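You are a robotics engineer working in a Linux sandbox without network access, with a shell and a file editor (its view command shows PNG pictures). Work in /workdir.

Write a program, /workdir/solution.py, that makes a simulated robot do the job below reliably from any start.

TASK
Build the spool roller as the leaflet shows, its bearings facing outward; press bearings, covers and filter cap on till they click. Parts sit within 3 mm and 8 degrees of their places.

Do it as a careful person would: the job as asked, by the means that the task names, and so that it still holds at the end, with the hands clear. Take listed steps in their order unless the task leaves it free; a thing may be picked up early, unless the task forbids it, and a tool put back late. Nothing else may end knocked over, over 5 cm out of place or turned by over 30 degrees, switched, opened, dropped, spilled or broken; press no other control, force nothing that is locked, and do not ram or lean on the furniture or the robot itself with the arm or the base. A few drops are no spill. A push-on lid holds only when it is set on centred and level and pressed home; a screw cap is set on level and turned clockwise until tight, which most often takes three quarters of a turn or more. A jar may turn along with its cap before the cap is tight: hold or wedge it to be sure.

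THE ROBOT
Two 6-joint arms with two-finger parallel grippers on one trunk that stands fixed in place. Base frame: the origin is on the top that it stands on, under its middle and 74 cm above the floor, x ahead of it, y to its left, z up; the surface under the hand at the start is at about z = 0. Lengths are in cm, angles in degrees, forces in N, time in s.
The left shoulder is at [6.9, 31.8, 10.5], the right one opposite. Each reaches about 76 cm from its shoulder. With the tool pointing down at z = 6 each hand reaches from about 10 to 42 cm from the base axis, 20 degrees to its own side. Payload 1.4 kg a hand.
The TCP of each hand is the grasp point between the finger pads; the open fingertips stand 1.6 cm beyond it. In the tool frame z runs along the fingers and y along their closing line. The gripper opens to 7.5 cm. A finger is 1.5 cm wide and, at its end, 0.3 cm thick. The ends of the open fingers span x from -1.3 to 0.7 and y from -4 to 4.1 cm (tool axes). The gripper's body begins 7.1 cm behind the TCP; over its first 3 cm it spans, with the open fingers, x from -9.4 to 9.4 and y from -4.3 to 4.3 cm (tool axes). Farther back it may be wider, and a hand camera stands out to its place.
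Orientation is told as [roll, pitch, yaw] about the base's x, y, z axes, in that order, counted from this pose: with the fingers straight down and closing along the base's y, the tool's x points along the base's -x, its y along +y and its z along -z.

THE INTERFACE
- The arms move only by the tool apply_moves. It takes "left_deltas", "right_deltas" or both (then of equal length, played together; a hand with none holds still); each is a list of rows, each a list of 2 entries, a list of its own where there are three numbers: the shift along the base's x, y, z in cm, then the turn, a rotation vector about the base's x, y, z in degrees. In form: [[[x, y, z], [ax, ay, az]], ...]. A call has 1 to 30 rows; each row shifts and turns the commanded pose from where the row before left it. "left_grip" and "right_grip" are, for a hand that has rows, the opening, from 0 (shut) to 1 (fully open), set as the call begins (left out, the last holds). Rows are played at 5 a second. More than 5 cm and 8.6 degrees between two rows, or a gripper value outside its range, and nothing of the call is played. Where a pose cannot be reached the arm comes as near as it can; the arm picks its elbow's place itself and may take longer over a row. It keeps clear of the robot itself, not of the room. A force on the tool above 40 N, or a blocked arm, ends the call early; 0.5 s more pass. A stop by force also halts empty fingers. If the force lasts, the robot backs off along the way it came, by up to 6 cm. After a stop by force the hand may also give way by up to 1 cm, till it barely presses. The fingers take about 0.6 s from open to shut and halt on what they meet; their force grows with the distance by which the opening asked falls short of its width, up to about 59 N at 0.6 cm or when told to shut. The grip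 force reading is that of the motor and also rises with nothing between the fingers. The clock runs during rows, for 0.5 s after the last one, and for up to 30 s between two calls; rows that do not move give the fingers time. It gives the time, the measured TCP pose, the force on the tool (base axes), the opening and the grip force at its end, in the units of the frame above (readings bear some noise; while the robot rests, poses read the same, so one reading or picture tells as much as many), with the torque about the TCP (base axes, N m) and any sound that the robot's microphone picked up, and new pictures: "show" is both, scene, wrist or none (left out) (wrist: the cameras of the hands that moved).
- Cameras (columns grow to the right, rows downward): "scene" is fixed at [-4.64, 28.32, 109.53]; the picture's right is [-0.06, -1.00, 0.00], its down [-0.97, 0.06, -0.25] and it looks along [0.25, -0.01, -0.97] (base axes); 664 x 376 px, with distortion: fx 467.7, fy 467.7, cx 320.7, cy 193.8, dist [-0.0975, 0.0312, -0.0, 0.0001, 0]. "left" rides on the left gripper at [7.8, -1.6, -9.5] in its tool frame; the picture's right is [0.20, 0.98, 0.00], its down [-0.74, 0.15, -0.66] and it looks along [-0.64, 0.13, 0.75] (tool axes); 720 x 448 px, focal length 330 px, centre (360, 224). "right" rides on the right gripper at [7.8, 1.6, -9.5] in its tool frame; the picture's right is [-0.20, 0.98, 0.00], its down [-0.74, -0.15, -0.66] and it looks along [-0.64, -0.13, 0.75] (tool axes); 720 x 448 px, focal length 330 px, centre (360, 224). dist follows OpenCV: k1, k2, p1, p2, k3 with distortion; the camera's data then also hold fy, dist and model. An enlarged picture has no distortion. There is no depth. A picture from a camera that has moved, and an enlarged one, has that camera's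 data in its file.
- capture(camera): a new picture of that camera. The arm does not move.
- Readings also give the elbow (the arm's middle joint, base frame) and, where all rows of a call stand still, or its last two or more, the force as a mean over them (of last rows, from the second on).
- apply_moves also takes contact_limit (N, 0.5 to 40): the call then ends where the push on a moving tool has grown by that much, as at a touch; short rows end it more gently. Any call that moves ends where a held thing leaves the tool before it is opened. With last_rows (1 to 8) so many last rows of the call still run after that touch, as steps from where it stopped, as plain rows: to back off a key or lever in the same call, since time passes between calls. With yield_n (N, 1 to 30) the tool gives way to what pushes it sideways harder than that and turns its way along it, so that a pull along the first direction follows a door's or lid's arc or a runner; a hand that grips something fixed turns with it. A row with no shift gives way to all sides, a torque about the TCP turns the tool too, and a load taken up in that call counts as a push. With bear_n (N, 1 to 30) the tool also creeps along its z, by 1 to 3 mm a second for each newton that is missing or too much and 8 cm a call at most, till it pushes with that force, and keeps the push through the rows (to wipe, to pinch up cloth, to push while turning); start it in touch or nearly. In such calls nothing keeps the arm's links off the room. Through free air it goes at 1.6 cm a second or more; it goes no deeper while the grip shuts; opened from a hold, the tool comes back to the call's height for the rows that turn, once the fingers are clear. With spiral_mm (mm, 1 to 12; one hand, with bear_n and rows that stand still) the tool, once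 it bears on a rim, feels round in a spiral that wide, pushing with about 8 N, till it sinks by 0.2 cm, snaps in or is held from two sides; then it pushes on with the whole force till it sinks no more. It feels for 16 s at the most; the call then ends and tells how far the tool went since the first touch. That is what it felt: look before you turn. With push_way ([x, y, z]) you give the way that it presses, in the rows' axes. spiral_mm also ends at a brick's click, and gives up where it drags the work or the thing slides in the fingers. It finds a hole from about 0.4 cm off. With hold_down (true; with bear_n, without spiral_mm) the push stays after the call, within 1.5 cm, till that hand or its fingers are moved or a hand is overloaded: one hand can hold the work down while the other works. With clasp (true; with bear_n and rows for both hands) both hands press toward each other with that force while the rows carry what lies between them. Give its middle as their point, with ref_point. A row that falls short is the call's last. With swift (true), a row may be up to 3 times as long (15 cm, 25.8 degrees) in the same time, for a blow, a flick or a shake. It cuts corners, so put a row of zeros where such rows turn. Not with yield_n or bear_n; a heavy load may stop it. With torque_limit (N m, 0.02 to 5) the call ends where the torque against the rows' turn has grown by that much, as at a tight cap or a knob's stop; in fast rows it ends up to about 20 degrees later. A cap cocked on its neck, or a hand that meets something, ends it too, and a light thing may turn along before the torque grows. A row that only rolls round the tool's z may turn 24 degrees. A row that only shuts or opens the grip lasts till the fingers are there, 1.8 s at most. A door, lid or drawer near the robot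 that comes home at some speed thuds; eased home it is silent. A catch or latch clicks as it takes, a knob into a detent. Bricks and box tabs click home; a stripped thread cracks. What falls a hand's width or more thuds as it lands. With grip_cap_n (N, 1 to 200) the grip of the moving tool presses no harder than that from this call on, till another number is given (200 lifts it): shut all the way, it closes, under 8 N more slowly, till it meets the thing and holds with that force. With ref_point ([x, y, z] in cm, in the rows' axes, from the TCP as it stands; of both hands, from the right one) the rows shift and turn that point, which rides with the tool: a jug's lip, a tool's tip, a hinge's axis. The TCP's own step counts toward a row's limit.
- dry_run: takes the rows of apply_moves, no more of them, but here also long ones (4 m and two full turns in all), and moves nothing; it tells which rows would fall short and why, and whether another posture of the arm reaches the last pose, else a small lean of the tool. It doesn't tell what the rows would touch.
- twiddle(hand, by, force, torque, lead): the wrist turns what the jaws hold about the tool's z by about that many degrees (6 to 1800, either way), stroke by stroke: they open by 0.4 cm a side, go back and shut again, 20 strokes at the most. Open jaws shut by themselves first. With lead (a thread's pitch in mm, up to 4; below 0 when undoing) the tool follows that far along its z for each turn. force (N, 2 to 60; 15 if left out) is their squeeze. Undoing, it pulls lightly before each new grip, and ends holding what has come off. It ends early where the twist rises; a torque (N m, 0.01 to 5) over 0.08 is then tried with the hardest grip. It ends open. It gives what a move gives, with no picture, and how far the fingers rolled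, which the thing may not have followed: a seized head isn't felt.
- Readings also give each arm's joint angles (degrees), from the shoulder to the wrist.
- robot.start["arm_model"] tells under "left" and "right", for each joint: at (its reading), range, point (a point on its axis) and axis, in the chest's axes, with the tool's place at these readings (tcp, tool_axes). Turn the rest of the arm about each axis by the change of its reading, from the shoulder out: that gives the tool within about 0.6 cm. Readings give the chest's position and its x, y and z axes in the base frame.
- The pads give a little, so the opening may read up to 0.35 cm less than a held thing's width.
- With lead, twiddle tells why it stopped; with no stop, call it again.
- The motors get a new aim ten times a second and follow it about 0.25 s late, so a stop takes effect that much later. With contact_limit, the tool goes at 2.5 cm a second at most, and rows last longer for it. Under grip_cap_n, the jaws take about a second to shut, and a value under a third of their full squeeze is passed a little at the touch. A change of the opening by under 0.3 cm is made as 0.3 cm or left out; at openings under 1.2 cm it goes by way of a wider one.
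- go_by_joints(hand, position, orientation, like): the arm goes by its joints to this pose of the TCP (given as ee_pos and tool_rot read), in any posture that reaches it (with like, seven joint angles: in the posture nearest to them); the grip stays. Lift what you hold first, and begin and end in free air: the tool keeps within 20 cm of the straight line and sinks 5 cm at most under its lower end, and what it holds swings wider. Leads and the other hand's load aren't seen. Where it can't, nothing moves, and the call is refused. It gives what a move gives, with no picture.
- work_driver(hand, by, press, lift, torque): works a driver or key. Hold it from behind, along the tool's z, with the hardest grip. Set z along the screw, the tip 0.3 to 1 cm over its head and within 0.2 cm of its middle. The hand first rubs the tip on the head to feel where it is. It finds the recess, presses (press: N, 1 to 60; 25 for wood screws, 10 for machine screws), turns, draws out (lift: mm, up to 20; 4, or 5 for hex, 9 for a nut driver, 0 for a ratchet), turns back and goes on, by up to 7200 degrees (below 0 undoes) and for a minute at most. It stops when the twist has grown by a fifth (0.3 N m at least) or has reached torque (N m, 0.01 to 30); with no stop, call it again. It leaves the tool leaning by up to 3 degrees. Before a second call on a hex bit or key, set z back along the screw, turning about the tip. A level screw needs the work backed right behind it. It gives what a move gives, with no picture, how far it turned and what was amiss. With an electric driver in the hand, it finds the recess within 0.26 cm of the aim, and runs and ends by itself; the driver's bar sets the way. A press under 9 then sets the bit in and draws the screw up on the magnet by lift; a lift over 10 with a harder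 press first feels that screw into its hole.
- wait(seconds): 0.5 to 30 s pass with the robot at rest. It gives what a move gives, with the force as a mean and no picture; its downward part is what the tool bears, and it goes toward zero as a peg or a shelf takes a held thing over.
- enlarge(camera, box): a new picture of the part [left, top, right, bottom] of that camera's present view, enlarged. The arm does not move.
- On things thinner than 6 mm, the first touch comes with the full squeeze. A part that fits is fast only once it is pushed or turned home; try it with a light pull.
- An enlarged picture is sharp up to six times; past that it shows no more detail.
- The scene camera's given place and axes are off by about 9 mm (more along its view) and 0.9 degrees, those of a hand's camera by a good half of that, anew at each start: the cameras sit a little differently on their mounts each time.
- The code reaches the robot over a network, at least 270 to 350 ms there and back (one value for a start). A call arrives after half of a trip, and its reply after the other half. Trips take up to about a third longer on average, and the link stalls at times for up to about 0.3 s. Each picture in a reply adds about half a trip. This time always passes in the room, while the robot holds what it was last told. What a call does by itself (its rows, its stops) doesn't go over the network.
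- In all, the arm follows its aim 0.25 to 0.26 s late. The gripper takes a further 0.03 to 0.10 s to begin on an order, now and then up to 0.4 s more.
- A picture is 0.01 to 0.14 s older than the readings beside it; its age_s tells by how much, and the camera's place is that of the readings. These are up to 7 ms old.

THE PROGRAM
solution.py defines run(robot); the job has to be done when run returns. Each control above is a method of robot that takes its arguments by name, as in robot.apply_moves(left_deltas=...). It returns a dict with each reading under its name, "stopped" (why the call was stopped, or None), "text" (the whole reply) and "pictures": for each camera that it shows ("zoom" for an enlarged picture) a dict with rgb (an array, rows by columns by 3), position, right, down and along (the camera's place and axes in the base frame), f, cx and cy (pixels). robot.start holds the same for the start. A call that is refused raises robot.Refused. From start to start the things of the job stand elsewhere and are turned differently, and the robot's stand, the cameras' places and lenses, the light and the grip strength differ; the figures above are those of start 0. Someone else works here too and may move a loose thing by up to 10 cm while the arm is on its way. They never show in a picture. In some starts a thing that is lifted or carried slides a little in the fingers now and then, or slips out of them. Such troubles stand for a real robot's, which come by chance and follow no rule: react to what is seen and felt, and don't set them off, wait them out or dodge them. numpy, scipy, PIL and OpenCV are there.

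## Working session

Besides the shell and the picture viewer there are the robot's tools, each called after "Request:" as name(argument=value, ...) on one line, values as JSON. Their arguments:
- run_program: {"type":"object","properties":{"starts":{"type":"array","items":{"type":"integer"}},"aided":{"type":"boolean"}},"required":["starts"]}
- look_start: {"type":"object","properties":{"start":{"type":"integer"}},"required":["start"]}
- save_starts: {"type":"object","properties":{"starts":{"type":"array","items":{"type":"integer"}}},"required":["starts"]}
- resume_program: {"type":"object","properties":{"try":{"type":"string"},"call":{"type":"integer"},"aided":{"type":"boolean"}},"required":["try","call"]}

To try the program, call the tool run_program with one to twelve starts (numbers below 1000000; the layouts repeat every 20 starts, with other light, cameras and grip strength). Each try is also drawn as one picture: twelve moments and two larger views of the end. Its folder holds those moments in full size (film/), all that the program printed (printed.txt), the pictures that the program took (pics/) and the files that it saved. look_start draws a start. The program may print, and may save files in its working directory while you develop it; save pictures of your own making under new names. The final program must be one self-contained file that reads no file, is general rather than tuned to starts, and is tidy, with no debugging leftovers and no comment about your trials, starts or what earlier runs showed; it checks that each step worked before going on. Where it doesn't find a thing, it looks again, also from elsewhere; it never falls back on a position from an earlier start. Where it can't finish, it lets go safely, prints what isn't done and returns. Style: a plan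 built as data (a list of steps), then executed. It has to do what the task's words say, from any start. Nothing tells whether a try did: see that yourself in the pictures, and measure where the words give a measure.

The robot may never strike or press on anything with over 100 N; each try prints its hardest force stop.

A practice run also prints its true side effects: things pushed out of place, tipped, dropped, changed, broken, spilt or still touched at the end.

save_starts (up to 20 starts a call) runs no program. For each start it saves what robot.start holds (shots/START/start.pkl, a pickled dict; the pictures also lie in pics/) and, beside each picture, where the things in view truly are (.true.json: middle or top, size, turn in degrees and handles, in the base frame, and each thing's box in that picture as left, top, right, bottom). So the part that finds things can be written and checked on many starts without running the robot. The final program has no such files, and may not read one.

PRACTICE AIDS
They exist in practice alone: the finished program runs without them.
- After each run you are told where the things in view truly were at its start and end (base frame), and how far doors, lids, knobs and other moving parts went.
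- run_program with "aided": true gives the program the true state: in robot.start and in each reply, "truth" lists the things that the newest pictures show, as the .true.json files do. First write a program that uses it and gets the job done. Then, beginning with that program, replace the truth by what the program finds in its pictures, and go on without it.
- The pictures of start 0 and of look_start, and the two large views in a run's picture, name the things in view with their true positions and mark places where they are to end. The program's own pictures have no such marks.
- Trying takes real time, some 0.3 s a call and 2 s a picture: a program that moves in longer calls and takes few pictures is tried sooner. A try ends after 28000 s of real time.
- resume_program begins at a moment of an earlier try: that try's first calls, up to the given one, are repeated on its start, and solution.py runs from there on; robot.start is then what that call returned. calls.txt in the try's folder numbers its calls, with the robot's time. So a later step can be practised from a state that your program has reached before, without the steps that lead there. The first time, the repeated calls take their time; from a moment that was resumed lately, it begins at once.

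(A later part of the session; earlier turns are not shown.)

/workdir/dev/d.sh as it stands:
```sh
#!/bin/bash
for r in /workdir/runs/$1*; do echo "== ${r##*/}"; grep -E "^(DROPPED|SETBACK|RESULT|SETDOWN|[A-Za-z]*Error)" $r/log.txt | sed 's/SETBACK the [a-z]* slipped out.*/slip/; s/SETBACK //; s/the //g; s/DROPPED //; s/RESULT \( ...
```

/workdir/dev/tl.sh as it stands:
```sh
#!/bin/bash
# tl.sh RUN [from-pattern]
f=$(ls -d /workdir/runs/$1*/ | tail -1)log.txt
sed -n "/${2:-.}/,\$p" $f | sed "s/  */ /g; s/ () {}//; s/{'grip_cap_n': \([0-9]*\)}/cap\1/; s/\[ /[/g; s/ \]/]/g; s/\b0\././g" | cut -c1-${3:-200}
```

Request:
run_program(starts=[60,61,62,63,64,65,66,67,68,69], aided=true)

```text
start 60: the program ran to its end; ended at 1384 s after 777 calls; force stops 0; side effects: none; picture: runs/035_start60/film.png
truly, at the start (base frame, cm): roller cheek middle [20.0, 43.8, 1.8], turned -3.0 degrees; roller cheek middle [35.5, 47.5, 2.6], turned -90.0 degrees; filter cup middle [39.6, 61.3, 2.2], turned 123.0 degrees; felt plug middle [42.1, 49.9, 1.3], turned 112.0 degrees; skate bearing middle [24.3, 9.0, 2.0], turned -90.0 degrees; skate bearing middle [24.3, 3.3, 2.0], turned -90.0 degrees; bearing cover middle [36.6, 6.8, 2.2], turned 95.0 degrees; skate bearing middle [24.3, -2.4, 2.0], turned -90.0 degrees; skate bearing middle [24.3, -8.1, 2.0], turned -90.0 degrees; bearing cover middle [36.4, -10.5, 1.5], turned -22.0 degrees; filter cap middle [33.2, 59.8, 2.0], turned -145.0 degrees; blue shorts middle [43.9, -27.2, 3.2], its own corners (two of the hem, then the upper outer ends) [[39.9, -32.0, 0.1], [50.9, -30.1, 0.1], [52.6, -32.3, 2.6], [39.6, -36.3, 0.5]], the middle of its top edge [52.4, -28.0, 4.5], 19% lying open; cheek board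 middle [30.8, 51.5, 0.8], turned -90.0 degrees; yellow t-shirt middle [42.9, 77.6, 3.5], its own corners (two of the hem, then the upper outer ends) [[36.9, 75.2, 0.1], [42.0, 79.9, 0.1], [53.5, 76.5, 0.1], [45.4, 73.7, 0.1]], the middle of its top edge [44.5, 75.5, 7.7], 17% lying open; bearing board middle [30.8, 0.5, 1.0], turned -90.0 degrees; roller base middle [28.8, 26.0, 2.3], turned -90.0 degrees
truly, at the end (base frame, cm): roller cheek middle [25.7, 28.8, 3.4], turned -90.0 degrees; roller cheek middle [32.0, 28.8, 3.4], turned 90.0 degrees; filter cup middle [28.8, 19.1, 5.0], turned 148.0 degrees; felt plug middle [28.8, 19.2, 6.2], turned -39.0 degrees; skate bearing middle [32.1, 24.3, 4.2], turned -92.0 degrees; skate bearing middle [25.6, 24.3, 4.2], turned 136.0 degrees; bearing cover middle [24.6, 28.8, 4.1], turned -90.0 degrees; skate bearing middle [25.6, 33.3, 4.2], turned -95.0 degrees; skate bearing middle [32.1, 33.3, 4.2], turned 96.0 degrees; bearing cover middle [33.1, 28.8, 4.1], turned 90.0 degrees; filter cap middle [28.8, 19.1, 6.9], turned -117.0 degrees; roller base middle [28.9, 26.0, 2.3], turned -90.0 degrees; cheek board middle [30.7, 51.5, 0.8], turned -90.0 degrees; blue shorts middle [43.9, -27.2, 3.2], its own corners (two of the hem, then the upper outer ends) [[39.9, -32.0, 0.1], [50.9, -30.1, 0.1], [52.6, -32.3, 2.6], [39.6, -36.3, 0.5]], the middle of its top edge [52.4, -28.0, 4.5], 19% lying open; bearing board middle [30.8, 0.5, 1.0], turned -90.0 degrees; roller leaflet middle [57.0, 30.9, 13.3], turned -88.0 degrees

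start 61: the program ran to its end; ended at 2400 s after 1372 calls; force stops 0; side effects: none; picture: runs/035_start61/film.png
truly, at the start (base frame, cm): roller cheek middle [25.0, 34.1, 2.4], turned -154.0 degrees; roller cheek middle [41.5, 35.0, 1.9], turned 18.0 degrees; filter cup middle [32.4, 57.3, 1.4], turned 2.0 degrees; felt plug middle [43.8, 50.9, 1.0], turned 89.0 degrees; skate bearing middle [25.0, -0.9, 2.0], turned -93.0 degrees; skate bearing middle [24.7, -6.6, 2.0], turned -93.0 degrees; bearing cover middle [39.2, -11.3, 1.9], turned -17.0 degrees; skate bearing middle [24.4, -12.3, 2.0], turned -93.0 degrees; skate bearing middle [24.0, -18.0, 2.0], turned -93.0 degrees; bearing cover middle [37.3, -19.9, 1.5], turned 174.0 degrees; filter cap middle [23.0, 43.2, 2.0], turned -39.0 degrees; blue shorts middle [43.9, -37.2, 3.2], its own corners (two of the hem, then the upper outer ends) [[39.9, -42.0, 0.1], [50.9, -40.1, 0.1], [52.6, -42.3, 2.5], [39.6, -46.3, 0.5]], the middle of its top edge [52.4, -38.0, 4.5], 19% lying open; bearing board middle [31.0, -9.8, 1.0], turned -93.0 degrees; yellow t-shirt middle [42.9, 67.6, 3.5], its own corners (two of the hem, then the upper outer ends) [[36.9, 65.2, 0.1], [42.0, 69.9, 0.1], [53.5, 66.5, 0.1], [45.4, 63.7, 0.1]], the middle of its top edge [44.5, 65.5, 7.7], 17% lying open; cheek board middle [30.9, 41.6, 0.8], turned -91.0 degrees
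truly, at the end (base frame, cm): roller cheek middle [25.7, 19.0, 3.4], turned -91.0 degrees; roller cheek middle [32.1, 18.9, 3.4], turned 89.0 degrees; filter cup middle [28.8, 9.2, 5.0], turned -16.0 degrees; skate bearing middle [25.7, 23.5, 4.2], turned -134.0 degrees; skate bearing middle [25.6, 14.5, 4.2], turned 92.0 degrees; bearing cover middle [24.7, 19.0, 4.1], turned -91.0 degrees; skate bearing middle [32.1, 14.4, 4.2], turned 8.0 degrees; skate bearing middle [32.2, 23.4, 4.2], turned -93.0 degrees; bearing cover middle [33.2, 18.9, 4.1], turned 89.0 degrees; filter cap middle [28.8, 9.2, 6.9], turned -159.0 degrees; cheek board middle [30.9, 41.6, 0.8], turned -91.0 degrees; bearing board middle [30.9, -10.2, 1.0], turned -93.0 degrees; roller base middle [28.9, 16.1, 2.3], turned -91.0 degrees; blue shorts middle [43.9, -37.2, 3.2], its own corners (two of the hem, then the upper outer ends) [[39.9, -42.0, 0.1], [50.9, -40.1, 0.1], [52.6, -42.3, 2.5], [39.6, -46.3, 0.5]], the middle of its top edge [52.4, -38.0, 4.5], 19% lying open; yellow t-shirt middle [42.8, 67.5, 3.3], its own corners (two of the hem, then the upper outer ends) [[36.9, 65.2, 0.1], [42.0, 69.9, 0.1], [53.5, 66.5, 0.2], [45.4, 63.7, 0.1]], the middle of its top edge [44.0, 64.6, 6.9], 17% lying open; roller leaflet middle [59.8, 15.3, 13.3], turned -90.0 degrees

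start 62: the program ran to its end; ended at 1412 s after 800 calls; force stops 0; side effects: none; picture: runs/035_start62/film.png
truly, at the start (base frame, cm): roller cheek middle [25.4, 43.3, 2.6], turned -93.0 degrees; roller cheek middle [40.8, 41.5, 1.7], turned -95.0 degrees; filter cup middle [39.1, 58.9, 2.2], turned 140.0 degrees; felt plug middle [18.0, 47.3, 1.0], turned 89.0 degrees; skate bearing middle [24.5, 3.2, 2.0], turned -91.0 degrees; skate bearing middle [24.4, -2.5, 2.0], turned -91.0 degrees; skate bearing middle [24.4, -8.2, 2.0], turned -91.0 degrees; skate bearing middle [24.3, -13.9, 2.0], turned -91.0 degrees; bearing cover middle [36.0, -14.9, 1.5], turned 157.0 degrees; filter cap middle [19.7, 55.7, 1.7], turned 126.0 degrees; blue shorts middle [43.9, -32.2, 3.2], its own corners (two of the hem, then the upper outer ends) [[39.9, -37.0, 0.1], [50.9, -35.1, 0.1], [52.6, -37.3, 2.6], [39.6, -41.3, 0.5]], the middle of its top edge [52.4, -33.0, 4.5], 19% lying open; roller base middle [28.8, 21.0, 2.3], turned -90.0 degrees; roller leaflet middle [56.9, 18.0, 13.3], turned -96.0 degrees; cheek board middle [30.3, 47.0, 0.8], turned -93.0 degrees; bearing board middle [30.9, -5.4, 1.0], turned -91.0 degrees; yellow t-shirt middle [42.9, 72.6, 3.5], its own corners (two of the hem, then the upper outer ends) [[36.9, 70.2, 0.1], [42.0, 74.9, 0.1], [53.5, 71.5, 0.1], [45.4, 68.7, 0.1]], the middle of its top edge [44.5, 70.5, 7.7], 17% lying open
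truly, at the end (base frame, cm): roller cheek middle [25.7, 23.8, 3.4], turned -90.0 degrees; roller cheek middle [32.0, 23.8, 3.4], turned 90.0 degrees; filter cup middle [28.9, 14.1, 5.0], turned -43.0 degrees; felt plug middle [28.8, 14.1, 6.2], turned 50.0 degrees; skate bearing middle [25.6, 19.3, 4.2], turned 95.0 degrees; skate bearing middle [25.6, 28.3, 4.2], turned -95.0 degrees; bearing cover middle [24.6, 23.8, 4.1], turned 90.0 degrees; skate bearing middle [32.1, 19.3, 4.2], turned 37.0 degrees; skate bearing middle [32.1, 28.3, 4.2], turned 88.0 degrees; bearing cover middle [33.1, 23.8, 4.1], turned 90.0 degrees; filter cap middle [28.9, 14.1, 6.9], turned -85.0 degrees; cheek board middle [30.3, 47.0, 0.8], turned -93.0 degrees; roller base middle [28.9, 21.0, 2.3], turned -90.0 degrees; blue shorts middle [43.9, -32.2, 3.2], its own corners (two of the hem, then the upper outer ends) [[39.9, -37.0, 0.1], [50.9, -35.1, 0.1], [52.6, -37.3, 2.6], [39.6, -41.3, 0.5]], the middle of its top edge [52.4, -33.0, 4.5], 19% lying open; bearing board middle [30.9, -5.4, 1.0], turned -90.0 degrees; roller leaflet middle [56.9, 18.0, 13.3], turned -96.0 degrees

start 63: the program ran to its end; ended at 1320 s after 736 calls; force stops 0; side effects: none; picture: runs/035_start63/film.png
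truly, at the start (base frame, cm): roller cheek middle [22.4, 52.6, 1.8], turned 0.0 degrees; roller cheek middle [38.6, 46.0, 2.5], turned -49.0 degrees; filter cup middle [36.8, 60.0, 2.2], turned -90.0 degrees; felt plug middle [21.6, 46.2, 2.1], turned 171.0 degrees; skate bearing middle [24.3, 7.6, 2.0], turned -91.0 degrees; skate bearing middle [24.2, 1.9, 2.0], turned -91.0 degrees; bearing cover middle [30.2, -9.4, 1.5], turned -115.0 degrees; skate bearing middle [24.1, -3.8, 2.0], turned -91.0 degrees; skate bearing middle [24.0, -9.5, 2.0], turned -91.0 degrees; bearing cover middle [41.9, 4.6, 1.7], turned 171.0 degrees; filter cap middle [27.3, 63.5, 2.0], turned -16.0 degrees; blue shorts middle [43.9, -27.2, 3.2], its own corners (two of the hem, then the upper outer ends) [[39.9, -32.0, 0.1], [50.9, -30.1, 0.1], [52.6, -32.3, 2.6], [39.6, -36.3, 0.5]], the middle of its top edge [52.4, -28.0, 4.5], 19% lying open; cheek board middle [30.8, 51.5, 0.8], turned -90.0 degrees; yellow t-shirt middle [42.9, 77.6, 3.5], its own corners (two of the hem, then the upper outer ends) [[36.9, 75.2, 0.1], [42.0, 79.9, 0.1], [53.5, 76.5, 0.1], [45.4, 73.7, 0.1]], the middle of its top edge [44.5, 75.5, 7.7], 17% lying open; bearing board middle [30.6, -1.0, 1.0], turned -91.0 degrees; roller base middle [28.8, 26.0, 2.3], turned -90.0 degrees
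truly, at the end (base frame, cm): roller cheek middle [31.8, 28.9, 3.4], turned 91.0 degrees; roller cheek middle [25.4, 28.8, 3.4], turned -89.0 degrees; filter cup middle [28.7, 19.1, 5.0], turned 84.0 degrees; felt plug middle [28.8, 19.1, 6.2], turned 21.0 degrees; skate bearing middle [31.9, 24.4, 4.2], turned -90.0 degrees; skate bearing middle [25.4, 24.3, 4.2], turned 133.0 degrees; bearing cover middle [24.4, 28.8, 4.1], turned 91.0 degrees; skate bearing middle [25.3, 33.3, 4.2], turned -144.0 degrees; skate bearing middle [31.8, 33.4, 4.2], turned 93.0 degrees; bearing cover middle [32.9, 28.9, 4.1], turned 91.0 degrees; filter cap middle [28.7, 19.1, 6.9], turned -19.0 degrees; roller base middle [28.7, 26.0, 2.3], turned -89.0 degrees; cheek board middle [30.8, 51.5, 0.8], turned -90.0 degrees; blue shorts middle [43.9, -27.2, 3.2], its own corners (two of the hem, then the upper outer ends) [[39.9, -32.0, 0.1], [50.9, -30.1, 0.1], [52.6, -32.3, 2.6], [39.6, -36.3, 0.5]], the middle of its top edge [52.4, -28.0, 4.5], 19% lying open; bearing board middle [30.6, -1.0, 1.0], turned -91.0 degrees; roller leaflet middle [60.3, 27.5, 13.3], turned -90.0 degrees

start 64: the program ran to its end; ended at 1661 s after 901 calls; force stops 0; side effects: none; picture: runs/035_start64/film.png
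truly, at the start (base frame, cm): roller cheek middle [25.9, 37.6, 2.6], turned -90.0 degrees; roller cheek middle [35.4, 37.6, 2.6], turned -90.0 degrees; filter cup middle [43.7, 33.5, 1.4], turned 89.0 degrees; felt plug middle [37.3, 48.1, 2.1], turned 150.0 degrees; skate bearing middle [23.9, -0.3, 2.0], turned -90.0 degrees; skate bearing middle [23.9, -6.0, 2.0], turned -90.0 degrees; bearing cover middle [33.0, -18.8, 1.5], turned -163.0 degrees; skate bearing middle [23.9, -11.7, 2.0], turned -90.0 degrees; skate bearing middle [23.9, -17.4, 2.0], turned -90.0 degrees; bearing cover middle [42.1, 2.7, 1.1], turned -67.0 degrees; filter cap middle [41.4, 53.3, 1.7], turned 26.0 degrees; blue shorts middle [43.9, -37.2, 3.2], its own corners (two of the hem, then the upper outer ends) [[39.9, -42.0, 0.1], [50.9, -40.1, 0.1], [52.6, -42.3, 2.6], [39.6, -46.3, 0.5]], the middle of its top edge [52.4, -38.0, 4.5], 19% lying open; cheek board middle [30.6, 41.6, 0.8], turned -90.0 degrees; roller leaflet middle [57.7, 22.8, 13.3], turned -89.0 degrees; roller base middle [28.8, 16.0, 2.3], turned -90.0 degrees; bearing board middle [30.4, -8.8, 1.0], turned -90.0 degrees
truly, at the end (base frame, cm): roller cheek middle [25.6, 18.8, 3.4], turned -90.0 degrees; roller cheek middle [31.9, 18.9, 3.4], turned 90.0 degrees; filter cup middle [28.8, 9.1, 5.0], turned -56.0 degrees; felt plug middle [28.9, 9.0, 6.2], turned 151.0 degrees; skate bearing middle [25.5, 14.3, 4.2], turned -97.0 degrees; skate bearing middle [25.5, 23.3, 4.2], turned -94.0 degrees; bearing cover middle [33.0, 18.9, 4.1], turned -90.0 degrees; skate bearing middle [32.0, 14.4, 4.2], turned -85.0 degrees; skate bearing middle [31.9, 23.4, 4.2], turned -91.0 degrees; bearing cover middle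 [24.5, 18.8, 4.1], turned 90.0 degrees; filter cap middle [28.8, 9.1, 6.9], turned -73.0 degrees; cheek board middle [30.6, 41.6, 0.8], turned -90.0 degrees; bearing board middle [30.4, -8.8, 1.0], turned -90.0 degrees; roller base middle [28.8, 16.0, 2.3], turned -90.0 degrees; blue shorts middle [43.9, -37.2, 3.2], its own corners (two of the hem, then the upper outer ends) [[39.9, -42.0, 0.1], [50.9, -40.1, 0.1], [52.6, -42.3, 2.6], [39.6, -46.3, 0.5]], the middle of its top edge [52.4, -38.0, 4.5], 19% lying open; roller leaflet middle [57.7, 22.8, 13.3], turned -89.0 degrees

start 65: the program ran to its end; ended at 2426 s after 1195 calls; force stops 0; side effects: none; picture: runs/035_start65/film.png
truly, at the start (base frame, cm): roller cheek middle [20.6, 44.0, 1.9], turned 152.0 degrees; roller cheek middle [36.3, 42.2, 2.6], turned -91.0 degrees; filter cup middle [37.7, 54.3, 2.2], turned -32.0 degrees; felt plug middle [28.8, 34.3, 2.1], turned 63.0 degrees; skate bearing middle [24.3, 4.0, 2.0], turned -90.0 degrees; skate bearing middle [24.3, -1.7, 2.0], turned -90.0 degrees; bearing cover middle [34.4, 1.5, 2.2], turned 147.0 degrees; skate bearing middle [24.3, -7.4, 2.0], turned -90.0 degrees; skate bearing middle [24.3, -13.1, 2.0], turned -90.0 degrees; bearing cover middle [39.2, -12.5, 1.5], turned 131.0 degrees; filter cap middle [32.3, 59.1, 2.0], turned -1.0 degrees; blue shorts middle [43.9, -32.2, 3.2], its own corners (two of the hem, then the upper outer ends) [[39.9, -37.0, 0.1], [50.9, -35.1, 0.1], [52.6, -37.3, 2.6], [39.6, -41.3, 0.5]], the middle of its top edge [52.4, -33.0, 4.5], 19% lying open; roller leaflet middle [56.6, 25.9, 13.3], turned -86.0 degrees; roller base middle [28.8, 21.0, 2.3], turned -90.0 degrees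; cheek board middle [30.5, 46.6, 0.8], turned -86.0 degrees; bearing board middle [30.8, -4.5, 1.0], turned -90.0 degrees
truly, at the end (base frame, cm): roller cheek middle [35.0, 23.5, 3.4], turned 77.0 degrees; roller cheek middle [31.9, 25.9, 3.4], turned -103.0 degrees; filter cup middle [37.3, 53.9, 2.2], turned -32.0 degrees; felt plug middle [28.4, 33.9, 2.1], turned 63.0 degrees; skate bearing middle [31.6, 21.3, 3.5], turned -69.0 degrees; skate bearing middle [33.6, 30.1, 3.5], turned -61.0 degrees; bearing cover middle [32.6, 25.7, 4.5], turned -103.0 degrees; skate bearing middle [36.1, 27.9, 4.2], turned -79.0 degrees; bearing cover middle [13.7, 8.5, 1.4], turned 97.0 degrees; filter cap middle [31.9, 58.6, 2.0], turned -1.0 degrees; cheek board middle [30.0, 46.2, 0.8], turned -86.0 degrees; roller base middle [31.3, 21.5, 2.3], turned -103.0 degrees; blue shorts middle [43.9, -32.2, 3.2], its own corners (two of the hem, then the upper outer ends) [[39.9, -37.0, 0.1], [50.9, -35.1, 0.1], [52.6, -37.3, 2.6], [39.6, -41.3, 0.5]], the middle of its top edge [52.4, -33.0, 4.5], 19% lying open; bearing board middle [30.8, -4.5, 1.0], turned -90.0 degrees; roller leaflet middle [56.6, 25.9, 13.3], turned -86.0 degrees; yellow t-shirt middle [42.9, 72.6, 3.5], its own corners (two of the hem, then the upper outer ends) [[36.9, 70.2, 0.1], [42.0, 74.9, 0.1], [53.5, 71.5, 0.1], [45.4, 68.7, 0.1]], the middle of its top edge [44.5, 70.5, 7.7], 17% lying open

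start 66: the program ran to its end; ended at 1428 s after 775 calls; force stops 0; side effects: none; picture: runs/035_start66/film.png
truly, at the start (base frame, cm): roller cheek middle [22.5, 32.7, 1.8], turned -1.0 degrees; roller cheek middle [35.8, 39.4, 2.6], turned 60.0 degrees; filter cup middle [40.5, 49.3, 2.2], turned 6.0 degrees; felt plug middle [24.0, 41.9, 2.1], turned 1.0 degrees; skate bearing middle [24.3, -1.0, 2.0], turned -90.0 degrees; skate bearing middle [24.3, -6.7, 2.0], turned -90.0 degrees; bearing cover middle [36.5, -12.3, 1.9], turned 144.0 degrees; skate bearing middle [24.3, -12.4, 2.0], turned -90.0 degrees; bearing cover middle [32.9, -20.8, 1.5], turned -178.0 degrees; filter cap middle [29.1, 55.3, 1.7], turned -142.0 degrees; blue shorts middle [43.9, -37.2, 3.2], its own corners (two of the hem, then the upper outer ends) [[39.9, -42.0, 0.1], [50.9, -40.1, 0.1], [52.6, -42.3, 2.6], [39.6, -46.3, 0.5]], the middle of its top edge [52.4, -38.0, 4.5], 19% lying open; cheek board middle [30.8, 41.7, 0.8], turned -91.0 degrees; roller leaflet middle [55.7, 18.9, 13.3], turned -81.0 degrees; roller base middle [28.8, 16.0, 2.3], turned -90.0 degrees; bearing board middle [30.8, -9.5, 1.0], turned -90.0 degrees; yellow t-shirt middle [42.9, 67.6, 3.5], its own corners (two of the hem, then the upper outer ends) [[36.9, 65.2, 0.1], [42.0, 69.9, 0.1], [53.5, 66.5, 0.1], [45.4, 63.7, 0.1]], the middle of its top edge [44.5, 65.5, 7.7], 17% lying open
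truly, at the end (base frame, cm): roller cheek middle [25.6, 18.8, 3.4], turned -90.0 degrees; roller cheek middle [31.9, 18.8, 3.4], turned 90.0 degrees; filter cup middle [28.7, 9.1, 5.0], turned 0.0 degrees; felt plug middle [28.7, 9.1, 6.2], turned -33.0 degrees; skate bearing middle [25.5, 14.3, 4.2], turned -95.0 degrees; skate bearing middle [25.5, 23.3, 4.2], turned -92.0 degrees; bearing cover middle [24.5, 18.8, 4.1], turned -90.0 degrees; skate bearing middle [32.0, 14.3, 4.2], turned 84.0 degrees; skate bearing middle [32.0, 23.3, 4.2], turned -92.0 degrees; bearing cover middle [33.0, 18.8, 4.1], turned 90.0 degrees; filter cap middle [28.7, 9.1, 6.9], turned 96.0 degrees; cheek board middle [30.8, 41.7, 0.8], turned -91.0 degrees; bearing board middle [30.8, -9.5, 1.0], turned -90.0 degrees; roller base middle [28.7, 16.0, 2.3], turned -90.0 degrees; blue shorts middle [43.9, -37.2, 3.2], its own corners (two of the hem, then the upper outer ends) [[39.9, -42.0, 0.1], [50.9, -40.1, 0.1], [52.6, -42.3, 2.6], [39.6, -46.3, 0.5]], the middle of its top edge [52.4, -38.0, 4.5], 19% lying open; roller leaflet middle [55.7, 18.9, 13.3], turned -81.0 degrees

start 67: the program ran to its end; ended at 1673 s after 903 calls; force stops 0; side effects: none; picture: runs/035_start67/film.png
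truly, at the start (base frame, cm): roller cheek middle [26.5, 38.0, 2.6], turned -89.0 degrees; roller cheek middle [38.6, 40.4, 2.6], turned -152.0 degrees; filter cup middle [35.8, 57.4, 1.4], turned -179.0 degrees; felt plug middle [18.7, 44.3, 1.0], turned 88.0 degrees; skate bearing middle [24.3, -1.0, 2.0], turned -90.0 degrees; skate bearing middle [24.3, -6.7, 2.0], turned -90.0 degrees; bearing cover middle [37.3, -0.5, 1.5], turned 135.0 degrees; skate bearing middle [24.3, -12.4, 2.0], turned -90.0 degrees; skate bearing middle [24.3, -18.1, 2.0], turned -90.0 degrees; bearing cover middle [41.5, -15.5, 1.3], turned 111.0 degrees; filter cap middle [30.0, 52.9, 2.0], turned 101.0 degrees; blue shorts middle [43.9, -37.2, 3.2], its own corners (two of the hem, then the upper outer ends) [[39.9, -42.0, 0.1], [50.9, -40.1, 0.1], [52.6, -42.3, 2.6], [39.6, -46.3, 0.5]], the middle of its top edge [52.4, -38.0, 4.5], 19% lying open; yellow t-shirt middle [42.9, 67.6, 3.5], its own corners (two of the hem, then the upper outer ends) [[36.9, 65.2, 0.1], [42.0, 69.9, 0.1], [53.5, 66.5, 0.1], [45.4, 63.7, 0.1]], the middle of its top edge [44.5, 65.5, 7.7], 17% lying open; bearing board middle [30.8, -9.5, 1.0], turned -90.0 degrees; cheek board middle [31.1, 42.1, 0.8], turned -89.0 degrees
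truly, at the end (base frame, cm): roller cheek middle [25.7, 18.8, 3.4], turned -90.0 degrees; roller cheek middle [32.0, 18.8, 3.4], turned 90.0 degrees; filter cup middle [28.9, 9.1, 5.0], turned 71.0 degrees; felt plug middle [28.9, 9.0, 6.2], turned 94.0 degrees; skate bearing middle [25.6, 14.3, 4.2], turned -95.0 degrees; skate bearing middle [25.6, 23.3, 4.2], turned 92.0 degrees; bearing cover middle [24.6, 18.8, 4.1], turned -90.0 degrees; skate bearing middle [32.1, 14.3, 4.2], turned -31.0 degrees; skate bearing middle [32.0, 23.3, 4.2], turned -80.0 degrees; bearing cover middle [33.1, 18.8, 4.1], turned 90.0 degrees; filter cap middle [28.9, 9.1, 6.9], turned 48.0 degrees; cheek board middle [31.1, 42.1, 0.8], turned -89.0 degrees; bearing board middle [30.8, -9.5, 1.0], turned -90.0 degrees; roller base middle [28.8, 16.0, 2.3], turned -90.0 degrees; blue shorts middle [43.9, -37.2, 3.2], its own corners (two of the hem, then the upper outer ends) [[39.9, -42.0, 0.1], [50.9, -40.1, 0.1], [52.6, -42.3, 2.6], [39.6, -46.3, 0.5]], the middle of its top edge [52.4, -38.0, 4.5], 19% lying open; roller leaflet middle [59.4, 24.5, 13.3], turned -92.0 degrees

start 68: the program ran to its end; ended at 1315 s after 639 calls; force stops 0; side effects: none; picture: runs/035_start68/film.png
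truly, at the start (base frame, cm): roller cheek middle [24.9, 45.6, 2.4], turned -79.0 degrees; roller cheek middle [36.0, 50.6, 2.0], turned -128.0 degrees; filter cup middle [33.0, 64.2, 2.2], turned 39.0 degrees; felt plug middle [31.6, 40.4, 2.1], turned -123.0 degrees; skate bearing middle [19.3, 9.0, 2.0], turned -90.0 degrees; skate bearing middle [19.3, 3.3, 2.0], turned -90.0 degrees; bearing cover middle [14.4, 13.4, 1.0], turned 83.0 degrees; skate bearing middle [19.3, -2.4, 2.0], turned -90.0 degrees; skate bearing middle [19.3, -8.1, 2.0], turned -90.0 degrees; bearing cover middle [33.8, -0.2, 2.0], turned -114.0 degrees; filter cap middle [19.5, 60.4, 2.0], turned -90.0 degrees; blue shorts middle [38.9, -27.2, 3.2], its own corners (two of the hem, then the upper outer ends) [[34.9, -32.0, 0.1], [45.9, -30.1, 0.1], [47.6, -32.3, 2.6], [34.6, -36.3, 0.5]], the middle of its top edge [47.4, -28.0, 4.5], 19% lying open; roller leaflet middle [54.6, 29.1, 13.3], turned -92.0 degrees; roller base middle [23.8, 26.0, 2.3], turned -90.0 degrees; cheek board middle [25.7, 51.9, 0.8], turned -90.0 degrees; bearing board middle [25.8, 0.5, 1.0], turned -90.0 degrees
truly, at the end (base frame, cm): roller cheek middle [20.7, 31.5, 3.4], turned -101.0 degrees; roller cheek middle [26.9, 28.8, 3.5], turned 90.0 degrees; filter cup middle [33.0, 64.2, 2.2], turned 39.0 degrees; felt plug middle [31.6, 40.4, 2.1], turned -123.0 degrees; skate bearing middle [19.4, 9.0, 2.0], turned -90.0 degrees; skate bearing middle [20.6, 27.0, 3.5], turned -18.0 degrees; bearing cover middle [14.4, 13.4, 0.7], turned 83.0 degrees; skate bearing middle [22.2, 35.8, 3.5], turned -46.0 degrees; skate bearing middle [19.3, -8.1, 2.0], turned -90.0 degrees; bearing cover middle [16.8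, -1.3, 2.2], turned 94.0 degrees; filter cap middle [19.5, 60.4, 2.0], turned -90.0 degrees; roller base middle [23.8, 26.0, 2.3], turned -90.0 degrees; blue shorts middle [38.9, -27.2, 3.2], its own corners (two of the hem, then the upper outer ends) [[34.9, -32.0, 0.1], [45.9, -30.1, 0.1], [47.6, -32.3, 2.6], [34.6, -36.3, 0.5]], the middle of its top edge [47.4, -28.0, 4.5], 19% lying open; cheek board middle [25.7, 51.9, 0.8], turned -90.0 degrees; bearing board middle [25.9, 0.5, 1.0], turned -90.0 degrees; roller leaflet middle [54.6, 29.1, 13.3], turned -92.0 degrees

start 69: the program ran to its end; ended at 1489 s after 833 calls; force stops 0; side effects: none; picture: runs/035_start69/film.png
truly, at the start (base frame, cm): roller cheek middle [26.0, 47.5, 2.6], turned -90.0 degrees; roller cheek middle [39.4, 49.2, 2.3], turned 160.0 degrees; filter cup middle [29.9, 66.3, 1.4], turned 112.0 degrees; felt plug middle [36.6, 39.3, 2.1], turned -58.0 degrees; skate bearing middle [24.3, 9.0, 2.0], turned -90.0 degrees; skate bearing middle [24.3, 3.3, 2.0], turned -90.0 degrees; bearing cover middle [38.1, -6.5, 1.5], turned 131.0 degrees; skate bearing middle [24.3, -2.4, 2.0], turned -90.0 degrees; skate bearing middle [24.3, -8.1, 2.0], turned -90.0 degrees; bearing cover middle [38.7, 7.4, 2.1], turned 68.0 degrees; filter cap middle [20.0, 47.5, 1.7], turned 169.0 degrees; blue shorts middle [43.9, -27.2, 3.2], its own corners (two of the hem, then the upper outer ends) [[39.9, -32.0, 0.1], [50.9, -30.1, 0.1], [52.6, -32.3, 2.6], [39.6, -36.3, 0.5]], the middle of its top edge [52.4, -28.0, 4.5], 19% lying open; roller base middle [28.8, 26.0, 2.3], turned -90.0 degrees; roller leaflet middle [59.1, 22.0, 13.3], turned -91.0 degrees; cheek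 board middle [30.8, 51.5, 0.8], turned -90.0 degrees; bearing board middle [30.8, 0.5, 1.0], turned -90.0 degrees
truly, at the end (base frame, cm): roller cheek middle [25.8, 28.8, 3.4], turned -90.0 degrees; roller cheek middle [32.1, 28.8, 3.4], turned 90.0 degrees; filter cup middle [28.9, 19.1, 5.0], turned -172.0 degrees; felt plug middle [28.9, 19.1, 6.2], turned 154.0 degrees; skate bearing middle [32.2, 24.3, 4.2], turned -88.0 degrees; skate bearing middle [25.7, 33.3, 4.2], turned -131.0 degrees; bearing cover middle [33.2, 28.8, 4.1], turned -90.0 degrees; skate bearing middle [25.7, 24.3, 4.2], turned -147.0 degrees; skate bearing middle [32.2, 33.3, 4.2], turned 90.0 degrees; bearing cover middle [24.7, 28.8, 4.1], turned -90.0 degrees; filter cap middle [28.9, 19.1, 6.9], turned 21.0 degrees; roller base middle [28.9, 26.0, 2.3], turned -90.0 degrees; cheek board middle [30.8, 51.5, 0.8], turned -90.0 degrees; blue shorts middle [43.9, -27.2, 3.2], its own corners (two of the hem, then the upper outer ends) [[39.9, -32.0, 0.1], [50.9, -30.1, 0.1], [52.6, -32.3, 2.6], [39.6, -36.3, 0.5]], the middle of its top edge [52.4, -28.0, 4.5], 19% lying open; bearing board middle [30.8, 0.5, 1.0], turned -90.0 degrees; roller leaflet middle [59.1, 22.0, 13.3], turned -91.0 degrees
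```

```bash
cd /workdir; dev/d.sh 035 | cut -c1-300 | grep -v "^OK [a-z ]*$"
```

```text
== 035_start60
left hand does not get to cheek|OK near cheek
RESULT The spool roller is built.|
== 035_start61
2x slip|OK first near bearing
bearing could not be gripped as it lay|bearing is not where it was|bearing could not be gripped as it lay|right hand does not get to bearing|fingers did not close on bearing as they should|OK second near bearing
slip|3x right hand does not get to plug|OK felt plug
RESULT The spool roller is built.|
== 035_start62
RESULT The spool roller is built.|
== 035_start63
RESULT The spool roller is built.|
== 035_start64
SETDOWN left|OK filter cup
4x cap is not where it was|OK filter cap
RESULT The spool roller is built.|
== 035_start65
near cover has fallen off|cover is not where it was|2x near cover does not go in|OK near cover
16x cover could not be gripped as it lay|4x base is not where it was|SETDOWN left|RESULT Not done: far cover filter cup felt plug filter cap|
== 035_start66
RESULT The spool roller is built.|
== 035_start67
slip|OK second near bearing
slip|base is not where it was|OK second far bearing
slip|OK filter cap
RESULT The spool roller is built.|
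== 035_start68
left hand does not get to cheek|OK far cheek
base is not where it was|near cover has fallen off|18x base is not where it was|SETDOWN left|RESULT Not done: near cover first far bearing second far bea|
== 035_start69
RESULT The spool roller is built.|
```

```bash
cd /workdir; cat src/80_mount.py; cat src/28_plan.py | sed -n 1,60p
```

```text
# ---------------------------------------------------------------- putting a part in its place

STIFFNESS = 7.5     # N for each cm that the command lies beyond what the hand presses on


class Fitter:
    """Does one step of the plan, with the left hand."""

    def __init__(self, bench, step):
        self.bench, self.step, self.hand, self.fit = bench, step, bench.hands["left"], FITS[step.kind]
        self.upright = None            # the hand's pose at the seat
        self.clicks = bench.clicks     # how many were heard before the part went in

    @property
    def seat(self):
        """The part's place, upright even if its cheek leans."""
        home = self.bench.home_of(self.step)
        return self.bench.base @ frame(home[:3, 3], home[:3, 1], self.step.seat[:3, 2])

    @property
    def outward(self):
        return self.seat[:3, 1 if self.step.kind == "cheek" else 2]

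    def tool_for(self, distance):
        """The pose of the hand that has the load this far out from its seat."""
        seat = nearest_alike(self.step.kind, self.seat, self.upright @ self.hand.held)
        return pose(distance * self.outward) @ seat @ inv(self.hand.held)

    def distance(self):
        return ((self.hand.tool @ self.hand.held)[:3, 3] - self.seat[:3, 3]) @ self.outward

    def sight(self, slack=(0.3, 2)):
        """Finds anew where the base is, and all that is on it."""
        bench, before, picture = self.bench, self.seat, self.hand.look_past_load()
        if not bench.find_base(picture, slack):
            if self.step.name == next(reversed(bench.fitted), None) and bench.clicks == self.clicks:
                thing = bench.fitted.pop(self.step.name)     # perhaps it is only this part that is missing
                if bench.find_base(picture, slack):
                    self.lose()
                bench.fitted[self.step.name] = thing
            bench.base_lost = slack[0] > 1
            raise Setback("the base is not where it was")
        if size((self.seat - before)[:3, 3]) > 5 * slack[0]:
            raise Setback("the base has moved")

    def come_near(self):
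        hand, distance = self.hand, self.fit.touch + 1.1
        hand.other.park()
        for _ in range(3):
            cost, self.upright = mounting(self.bench, self.step, GRASPS[self.step.kind][hand.grasp])
            if cost == np.inf:
                raise Setback(f"the {self.step.name}'s place is out of reach with this hold")
            hand.travel(pose(3.5 * Z) @ self.tool_for(distance))
            self.sight((1.2, 4))
            if size((hand.tool - self.tool_for(distance))[:2, 3]) < 3:
                break
        sight_held(hand)
        if not sits_well(hand):
            raise Setback(f"the {self.step.kind} has slid in the fingers")
        hand.way_back = [pose(3.5 * Z) @ self.tool_for(distance), self.tool_for(distance)]
        hand.glide(pose(2 * Z) @ self.tool_for(distance))
        hand.glide(self.tool_for(distance), 0.7)
        self.sight()

    def line_up(self, offset):
        """Brings the load to just short of where it first touches."""
        hand, distance = self.hand, self.fit.touch + 0.35
        for _ in range(4):
            hand.settle(pose(offset) @ self.tool_for(distance), 0.08)
            self.sight()
            if size(np.cross((hand.tool - self.tool_for(distance))[:3, 3] - offset, self.outward)) < 0.12:
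                break

    def is_in(self):
        if self.distance() > self.fit.near + 0.25:
            return False
        self.sight()
        aside = np.cross((self.hand.tool - self.tool_for(0))[:3, 3], self.outward)
        return self.distance() < self.fit.near and size(aside) < 0.8

    def feel_in(self):
        """Pushes the load lightly toward its seat and circles a little. What the camera tells least well is how far
        away things are, so further tries are spread along its view."""
        hand, outward = self.hand, self.outward
        view = self.seat[:3, 3] - (hand.tool @ hand.lens.eye)[:3, 3]
        across = unit(view - (view @ outward) * outward)
        for offset in (0, 0.25, -0.25, 0.5, -0.5):
            self.line_up(offset * across)
            start = hand.aim
            centre = pose((self.fit.aim - self.distance()) * outward) @ start
            hand.glide(centre, 0.2)
            for radius in (0, 0.25, 0.4):
                if radius:
                    hand.play([nudged(centre, np.r_[radius * turn(a * outward) @ across,
                                                    5 * radius * np.sin(np.radians(2 * a)) * outward])
                               for a in range(0, 390, 30)] + [centre] * 2)
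                if self.is_in():
                    return
            hand.glide(start, 0.4)
            self.sight()
        hand.trusts_hold = False
        raise Setback(f"the {self.step.name} does not go in")

    def release(self):
        """Lets go gently: a cheek that drops or swings back shakes off what hangs on its pins."""
        hand, step, outward = self.hand, self.step, self.outward
        where = pose(max(self.distance(), 0) * outward) @ self.seat if step.cheek else self.seat
        push = (hand.tool - hand.aim)[:3, 3] @ outward
        hand.glide(pose(push * outward - 0.25 * Z * bool(step.cheek)) @ hand.aim)
        self.bench.fitted[step.name] = Thing(step.kind, inv(self.bench.base) @ where)
        hand.load, hand.way_back = None, [backed(hand.aim, BACK_OFF)]
        hand.grip(hand.width + (0.5 if step.cheek else 1.2))
        if step.kind == "bearing":
            out = (hand.tool @ hand.held - self.bench.base @ step.seat)[:3, 3] @ outward
            hand.glide(pose(np.clip(0.7 - out, 0, 0.45) * outward) @ hand.aim, 0.15)
        hand.glide(backed(hand.aim, 2.4), 0.15)
        hand.back_out()

    def over(self, height, outward=0.0):
        """The pose of the hand with its finger ends this far over the part's seat and this far outward of it."""
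        up = self.bench.base[:3, 2]
        return frame(self.seat[:3, 3] + height * up + outward * self.outward, self.upright[:3, 1], -up) @ pose(-TIP)

    def hover(self, height, outward, yaws, opening):
        """Goes to over the part, in the handiest of these yaws, and looks."""
        hand = self.hand
        hand.other.park()
        for slack in ((1.2, 4), (0.3, 2)):
            tools = [self.bench.base @ pointing_down(self.step.seat[:3, 3] + height * Z, yaw) for yaw in yaws]
            self.upright = min(tools, key=lambda tool: reach_cost("left", tool) - tool[:3, 0] @ self.outward)
            hand.travel(self.over(height + slack[1], outward), opening)
            self.sight(slack)
        hand.way_back = [self.over(height + 4, outward)]

    def pinch(self, attempt):
        """Squeezes part and cheek together: a cover by its rib, a bearing with a finger's end resting on the pin.
        Tells whether the part was between the fingers, and on its pins."""
        hand, is_bearing = self.hand, self.step.kind == "bearing"
        height, outward, width = ((0.55, 0.35, 0.75, 0.5)[attempt], -0.05, 1.33) if is_bearing else (-0.3, -0.15, 2.6)
        self.hover(0.7, outward, (-90, 90), width + 2.1)
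        hand.settle(self.over(height, outward), 0.12)
        try:
            if is_bearing:
                hand.glide(pose(-0.2 * self.outward) @ hand.aim, opening=width + 0.32, grip_cap_n=200)
                hand.glide(backed(hand.aim, -0.6 - 0.2 * (attempt % 3)), 0.2)
            hand.grip(0)
            squeezed = hand.width
        finally:
            hand.grip(width + 1.5)
        hand.back_out()
        return squeezed > width - 0.4 if is_bearing else abs(squeezed - width) < 0.22

    def push_down(self, force):
        """Presses with the shut fingers on the part's top."""
        hand, height = self.hand, (SHAPES[self.step.kind].corners @ self.step.seat[2, :3]).max()
        self.hover(height, 0, (0,), 0.3)
        hand.settle(self.over(height + 0.9), 0.1)
        self.sight()
        hand.settle(self.over(height + 0.6), 0.1)
        hand.play([hand.aim] * 20, bear_n=force)
        hand.aim = backed(hand.tool, -force / STIFFNESS)
        hand.back_out()
        hand.aim = hand.tool

    def level_cheek(self):
        Fitter(self.bench, self.step.cheek).push_down(4)

    def lose(self):
        self.bench.fitted.pop(self.step.name, None)
        place = (self.seat[:3, 3] + 2 * self.outward) * [1, 1, 0] + Z
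        self.bench.loose.append(Thing(self.step.kind, pose(place, self.seat[:3, :3])))
        raise Setback(f"the {self.step.name} has fallen off")

    def press_home(self):
        """Presses till the click is heard."""
        misses = 0
        for attempt in range(4):
            if self.bench.clicks > self.clicks:
                break
            if self.step.cheek and attempt == 1:
                self.level_cheek()
            if self.step.cheek:
                misses += not self.pinch(attempt)
            else:
                self.push_down(30)
            if misses == 2:
                self.lose()
        if self.bench.clicks == self.clicks:
            raise Setback(f"the {self.step.name} does not click")
        self.bench.fitted[self.step.name].where = self.bench.home_of(self.step)

    def confirm(self):
        """Looks whether the part stands in its place."""
        bench, thing = self.bench, self.bench.fitted[self.step.name]
        self.sight()
        others = [(shape, bench.base @ at) for shape, at in bench.assembly() if at is not thing.where]
        picture = self.hand.look(apply(self.seat, SHAPES[thing.kind].corners)).behind(others)
        if fit(picture, [(SHAPES[thing.kind], pose())], bench.base @ thing.where, (0.1, 2)).match < 0.4:
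            self.lose()

    def carry_out(self):
        self.bench.seek_base()
        if self.step.name not in self.bench.fitted:
            fetch(self.bench, self.step)
            self.come_near()
            self.clicks = self.bench.clicks
            self.feel_in()
            self.release()
        if self.fit.clicks:
            self.press_home()
        else:
            self.confirm()
        if self.step.kind == "cover":
            self.level_cheek()


# ---------------------------------------------------------------- the plan

# `seat` is the part's place in the base's frame; `cheek` is the step of the cheek whose pins take it, if any.
Step = namedtuple("Step", "name kind seat cheek", defaults=[None])

NEAR = Step("near cheek", "cheek", frame((-SLOT_X, SLOT_Y, 4.28), Z, -X))
FAR = Step("far cheek", "cheek", frame((SLOT_X, SLOT_Y, 4.28), Z, X))
PLAN = [
    NEAR,
    FAR,
    Step("first near bearing", "bearing", NEAR.seat @ pose((PIN_X, 0, 0.7)), NEAR),
    Step("second near bearing", "bearing", NEAR.seat @ pose((-PIN_X, 0, 0.7)), NEAR),
    Step("near cover", "cover", NEAR.seat @ pose((0, 0, 1.32)), NEAR),
    Step("first far bearing", "bearing", FAR.seat @ pose((-PIN_X, 0, 0.7)), FAR),
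    Step("second far bearing", "bearing", FAR.seat @ pose((PIN_X, 0, 0.7)), FAR),
    Step("far cover", "cover", FAR.seat @ pose((0, 0, 1.32)), FAR),
    Step("filter cup", "cup", pose((0, RING_Y, 4.94))),
    Step("felt plug", "plug", pose((0, RING_Y, 6.19))),
    Step("filter cap", "cap", pose((0, RING_Y, 6.86))),
]
STEP_NAMED = {step.name: step for step in PLAN}

# How a part goes in, by its distance from the seat: where it first touches, how far the hand aims,
# and how near it has to be before it is let go. `squeeze` is the grip in N.
Fit = namedtuple("Fit", "touch aim near squeeze clicks")
FITS = {
    "cheek": Fit(1.4, -0.5, 0.6, 40, clicks=False),
    "bearing": Fit(1.35, 0.15, 0.73, 30, clicks=True),
    "cover": Fit(0.6, -0.4, 0.27, 40, clicks=True),
    "cup": Fit(1.0, -0.4, 0.3, 15, clicks=False),
    "plug": Fit(1.35, 0.0, 0.6, 4, clicks=False),
    "cap": Fit(1.6, -0.1, 0.5, 20, clicks=True),
}
```

```bash
cd /workdir && cat dev/f.sh; grep -n "fallen\|begin near cover\|base is not" runs/035_start68/log.txt | head -5;  grep -n "fallen\|begin near cover\|base is not" runs/035_start65/log.txt | head -3
```

```text
#!/bin/bash
# f.sh RUN [from] [extra pattern]
/workdir/dev/tl.sh $1 "${2:-.}" ${W:-170} | grep -E "^(=====|ROUTE|SETB|SETD|OFF|FEEL|TRUE|[A-Za-z]*Error${3:+|$3})|heard" | sed 's/^ #\([0-9]*\) .* w /#\1 w /'
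730:===== CHECKPOINT 354 begin near cover
926:SETBACK the base is not where it was
928:===== CHECKPOINT 449 begin near cover
951:SETBACK the near cover has fallen off
952:===== CHECKPOINT 454 begin near cover
604:===== CHECKPOINT 300 begin near cover
716:SETBACK the near cover has fallen off
717:===== CHECKPOINT 352 begin near cover
```

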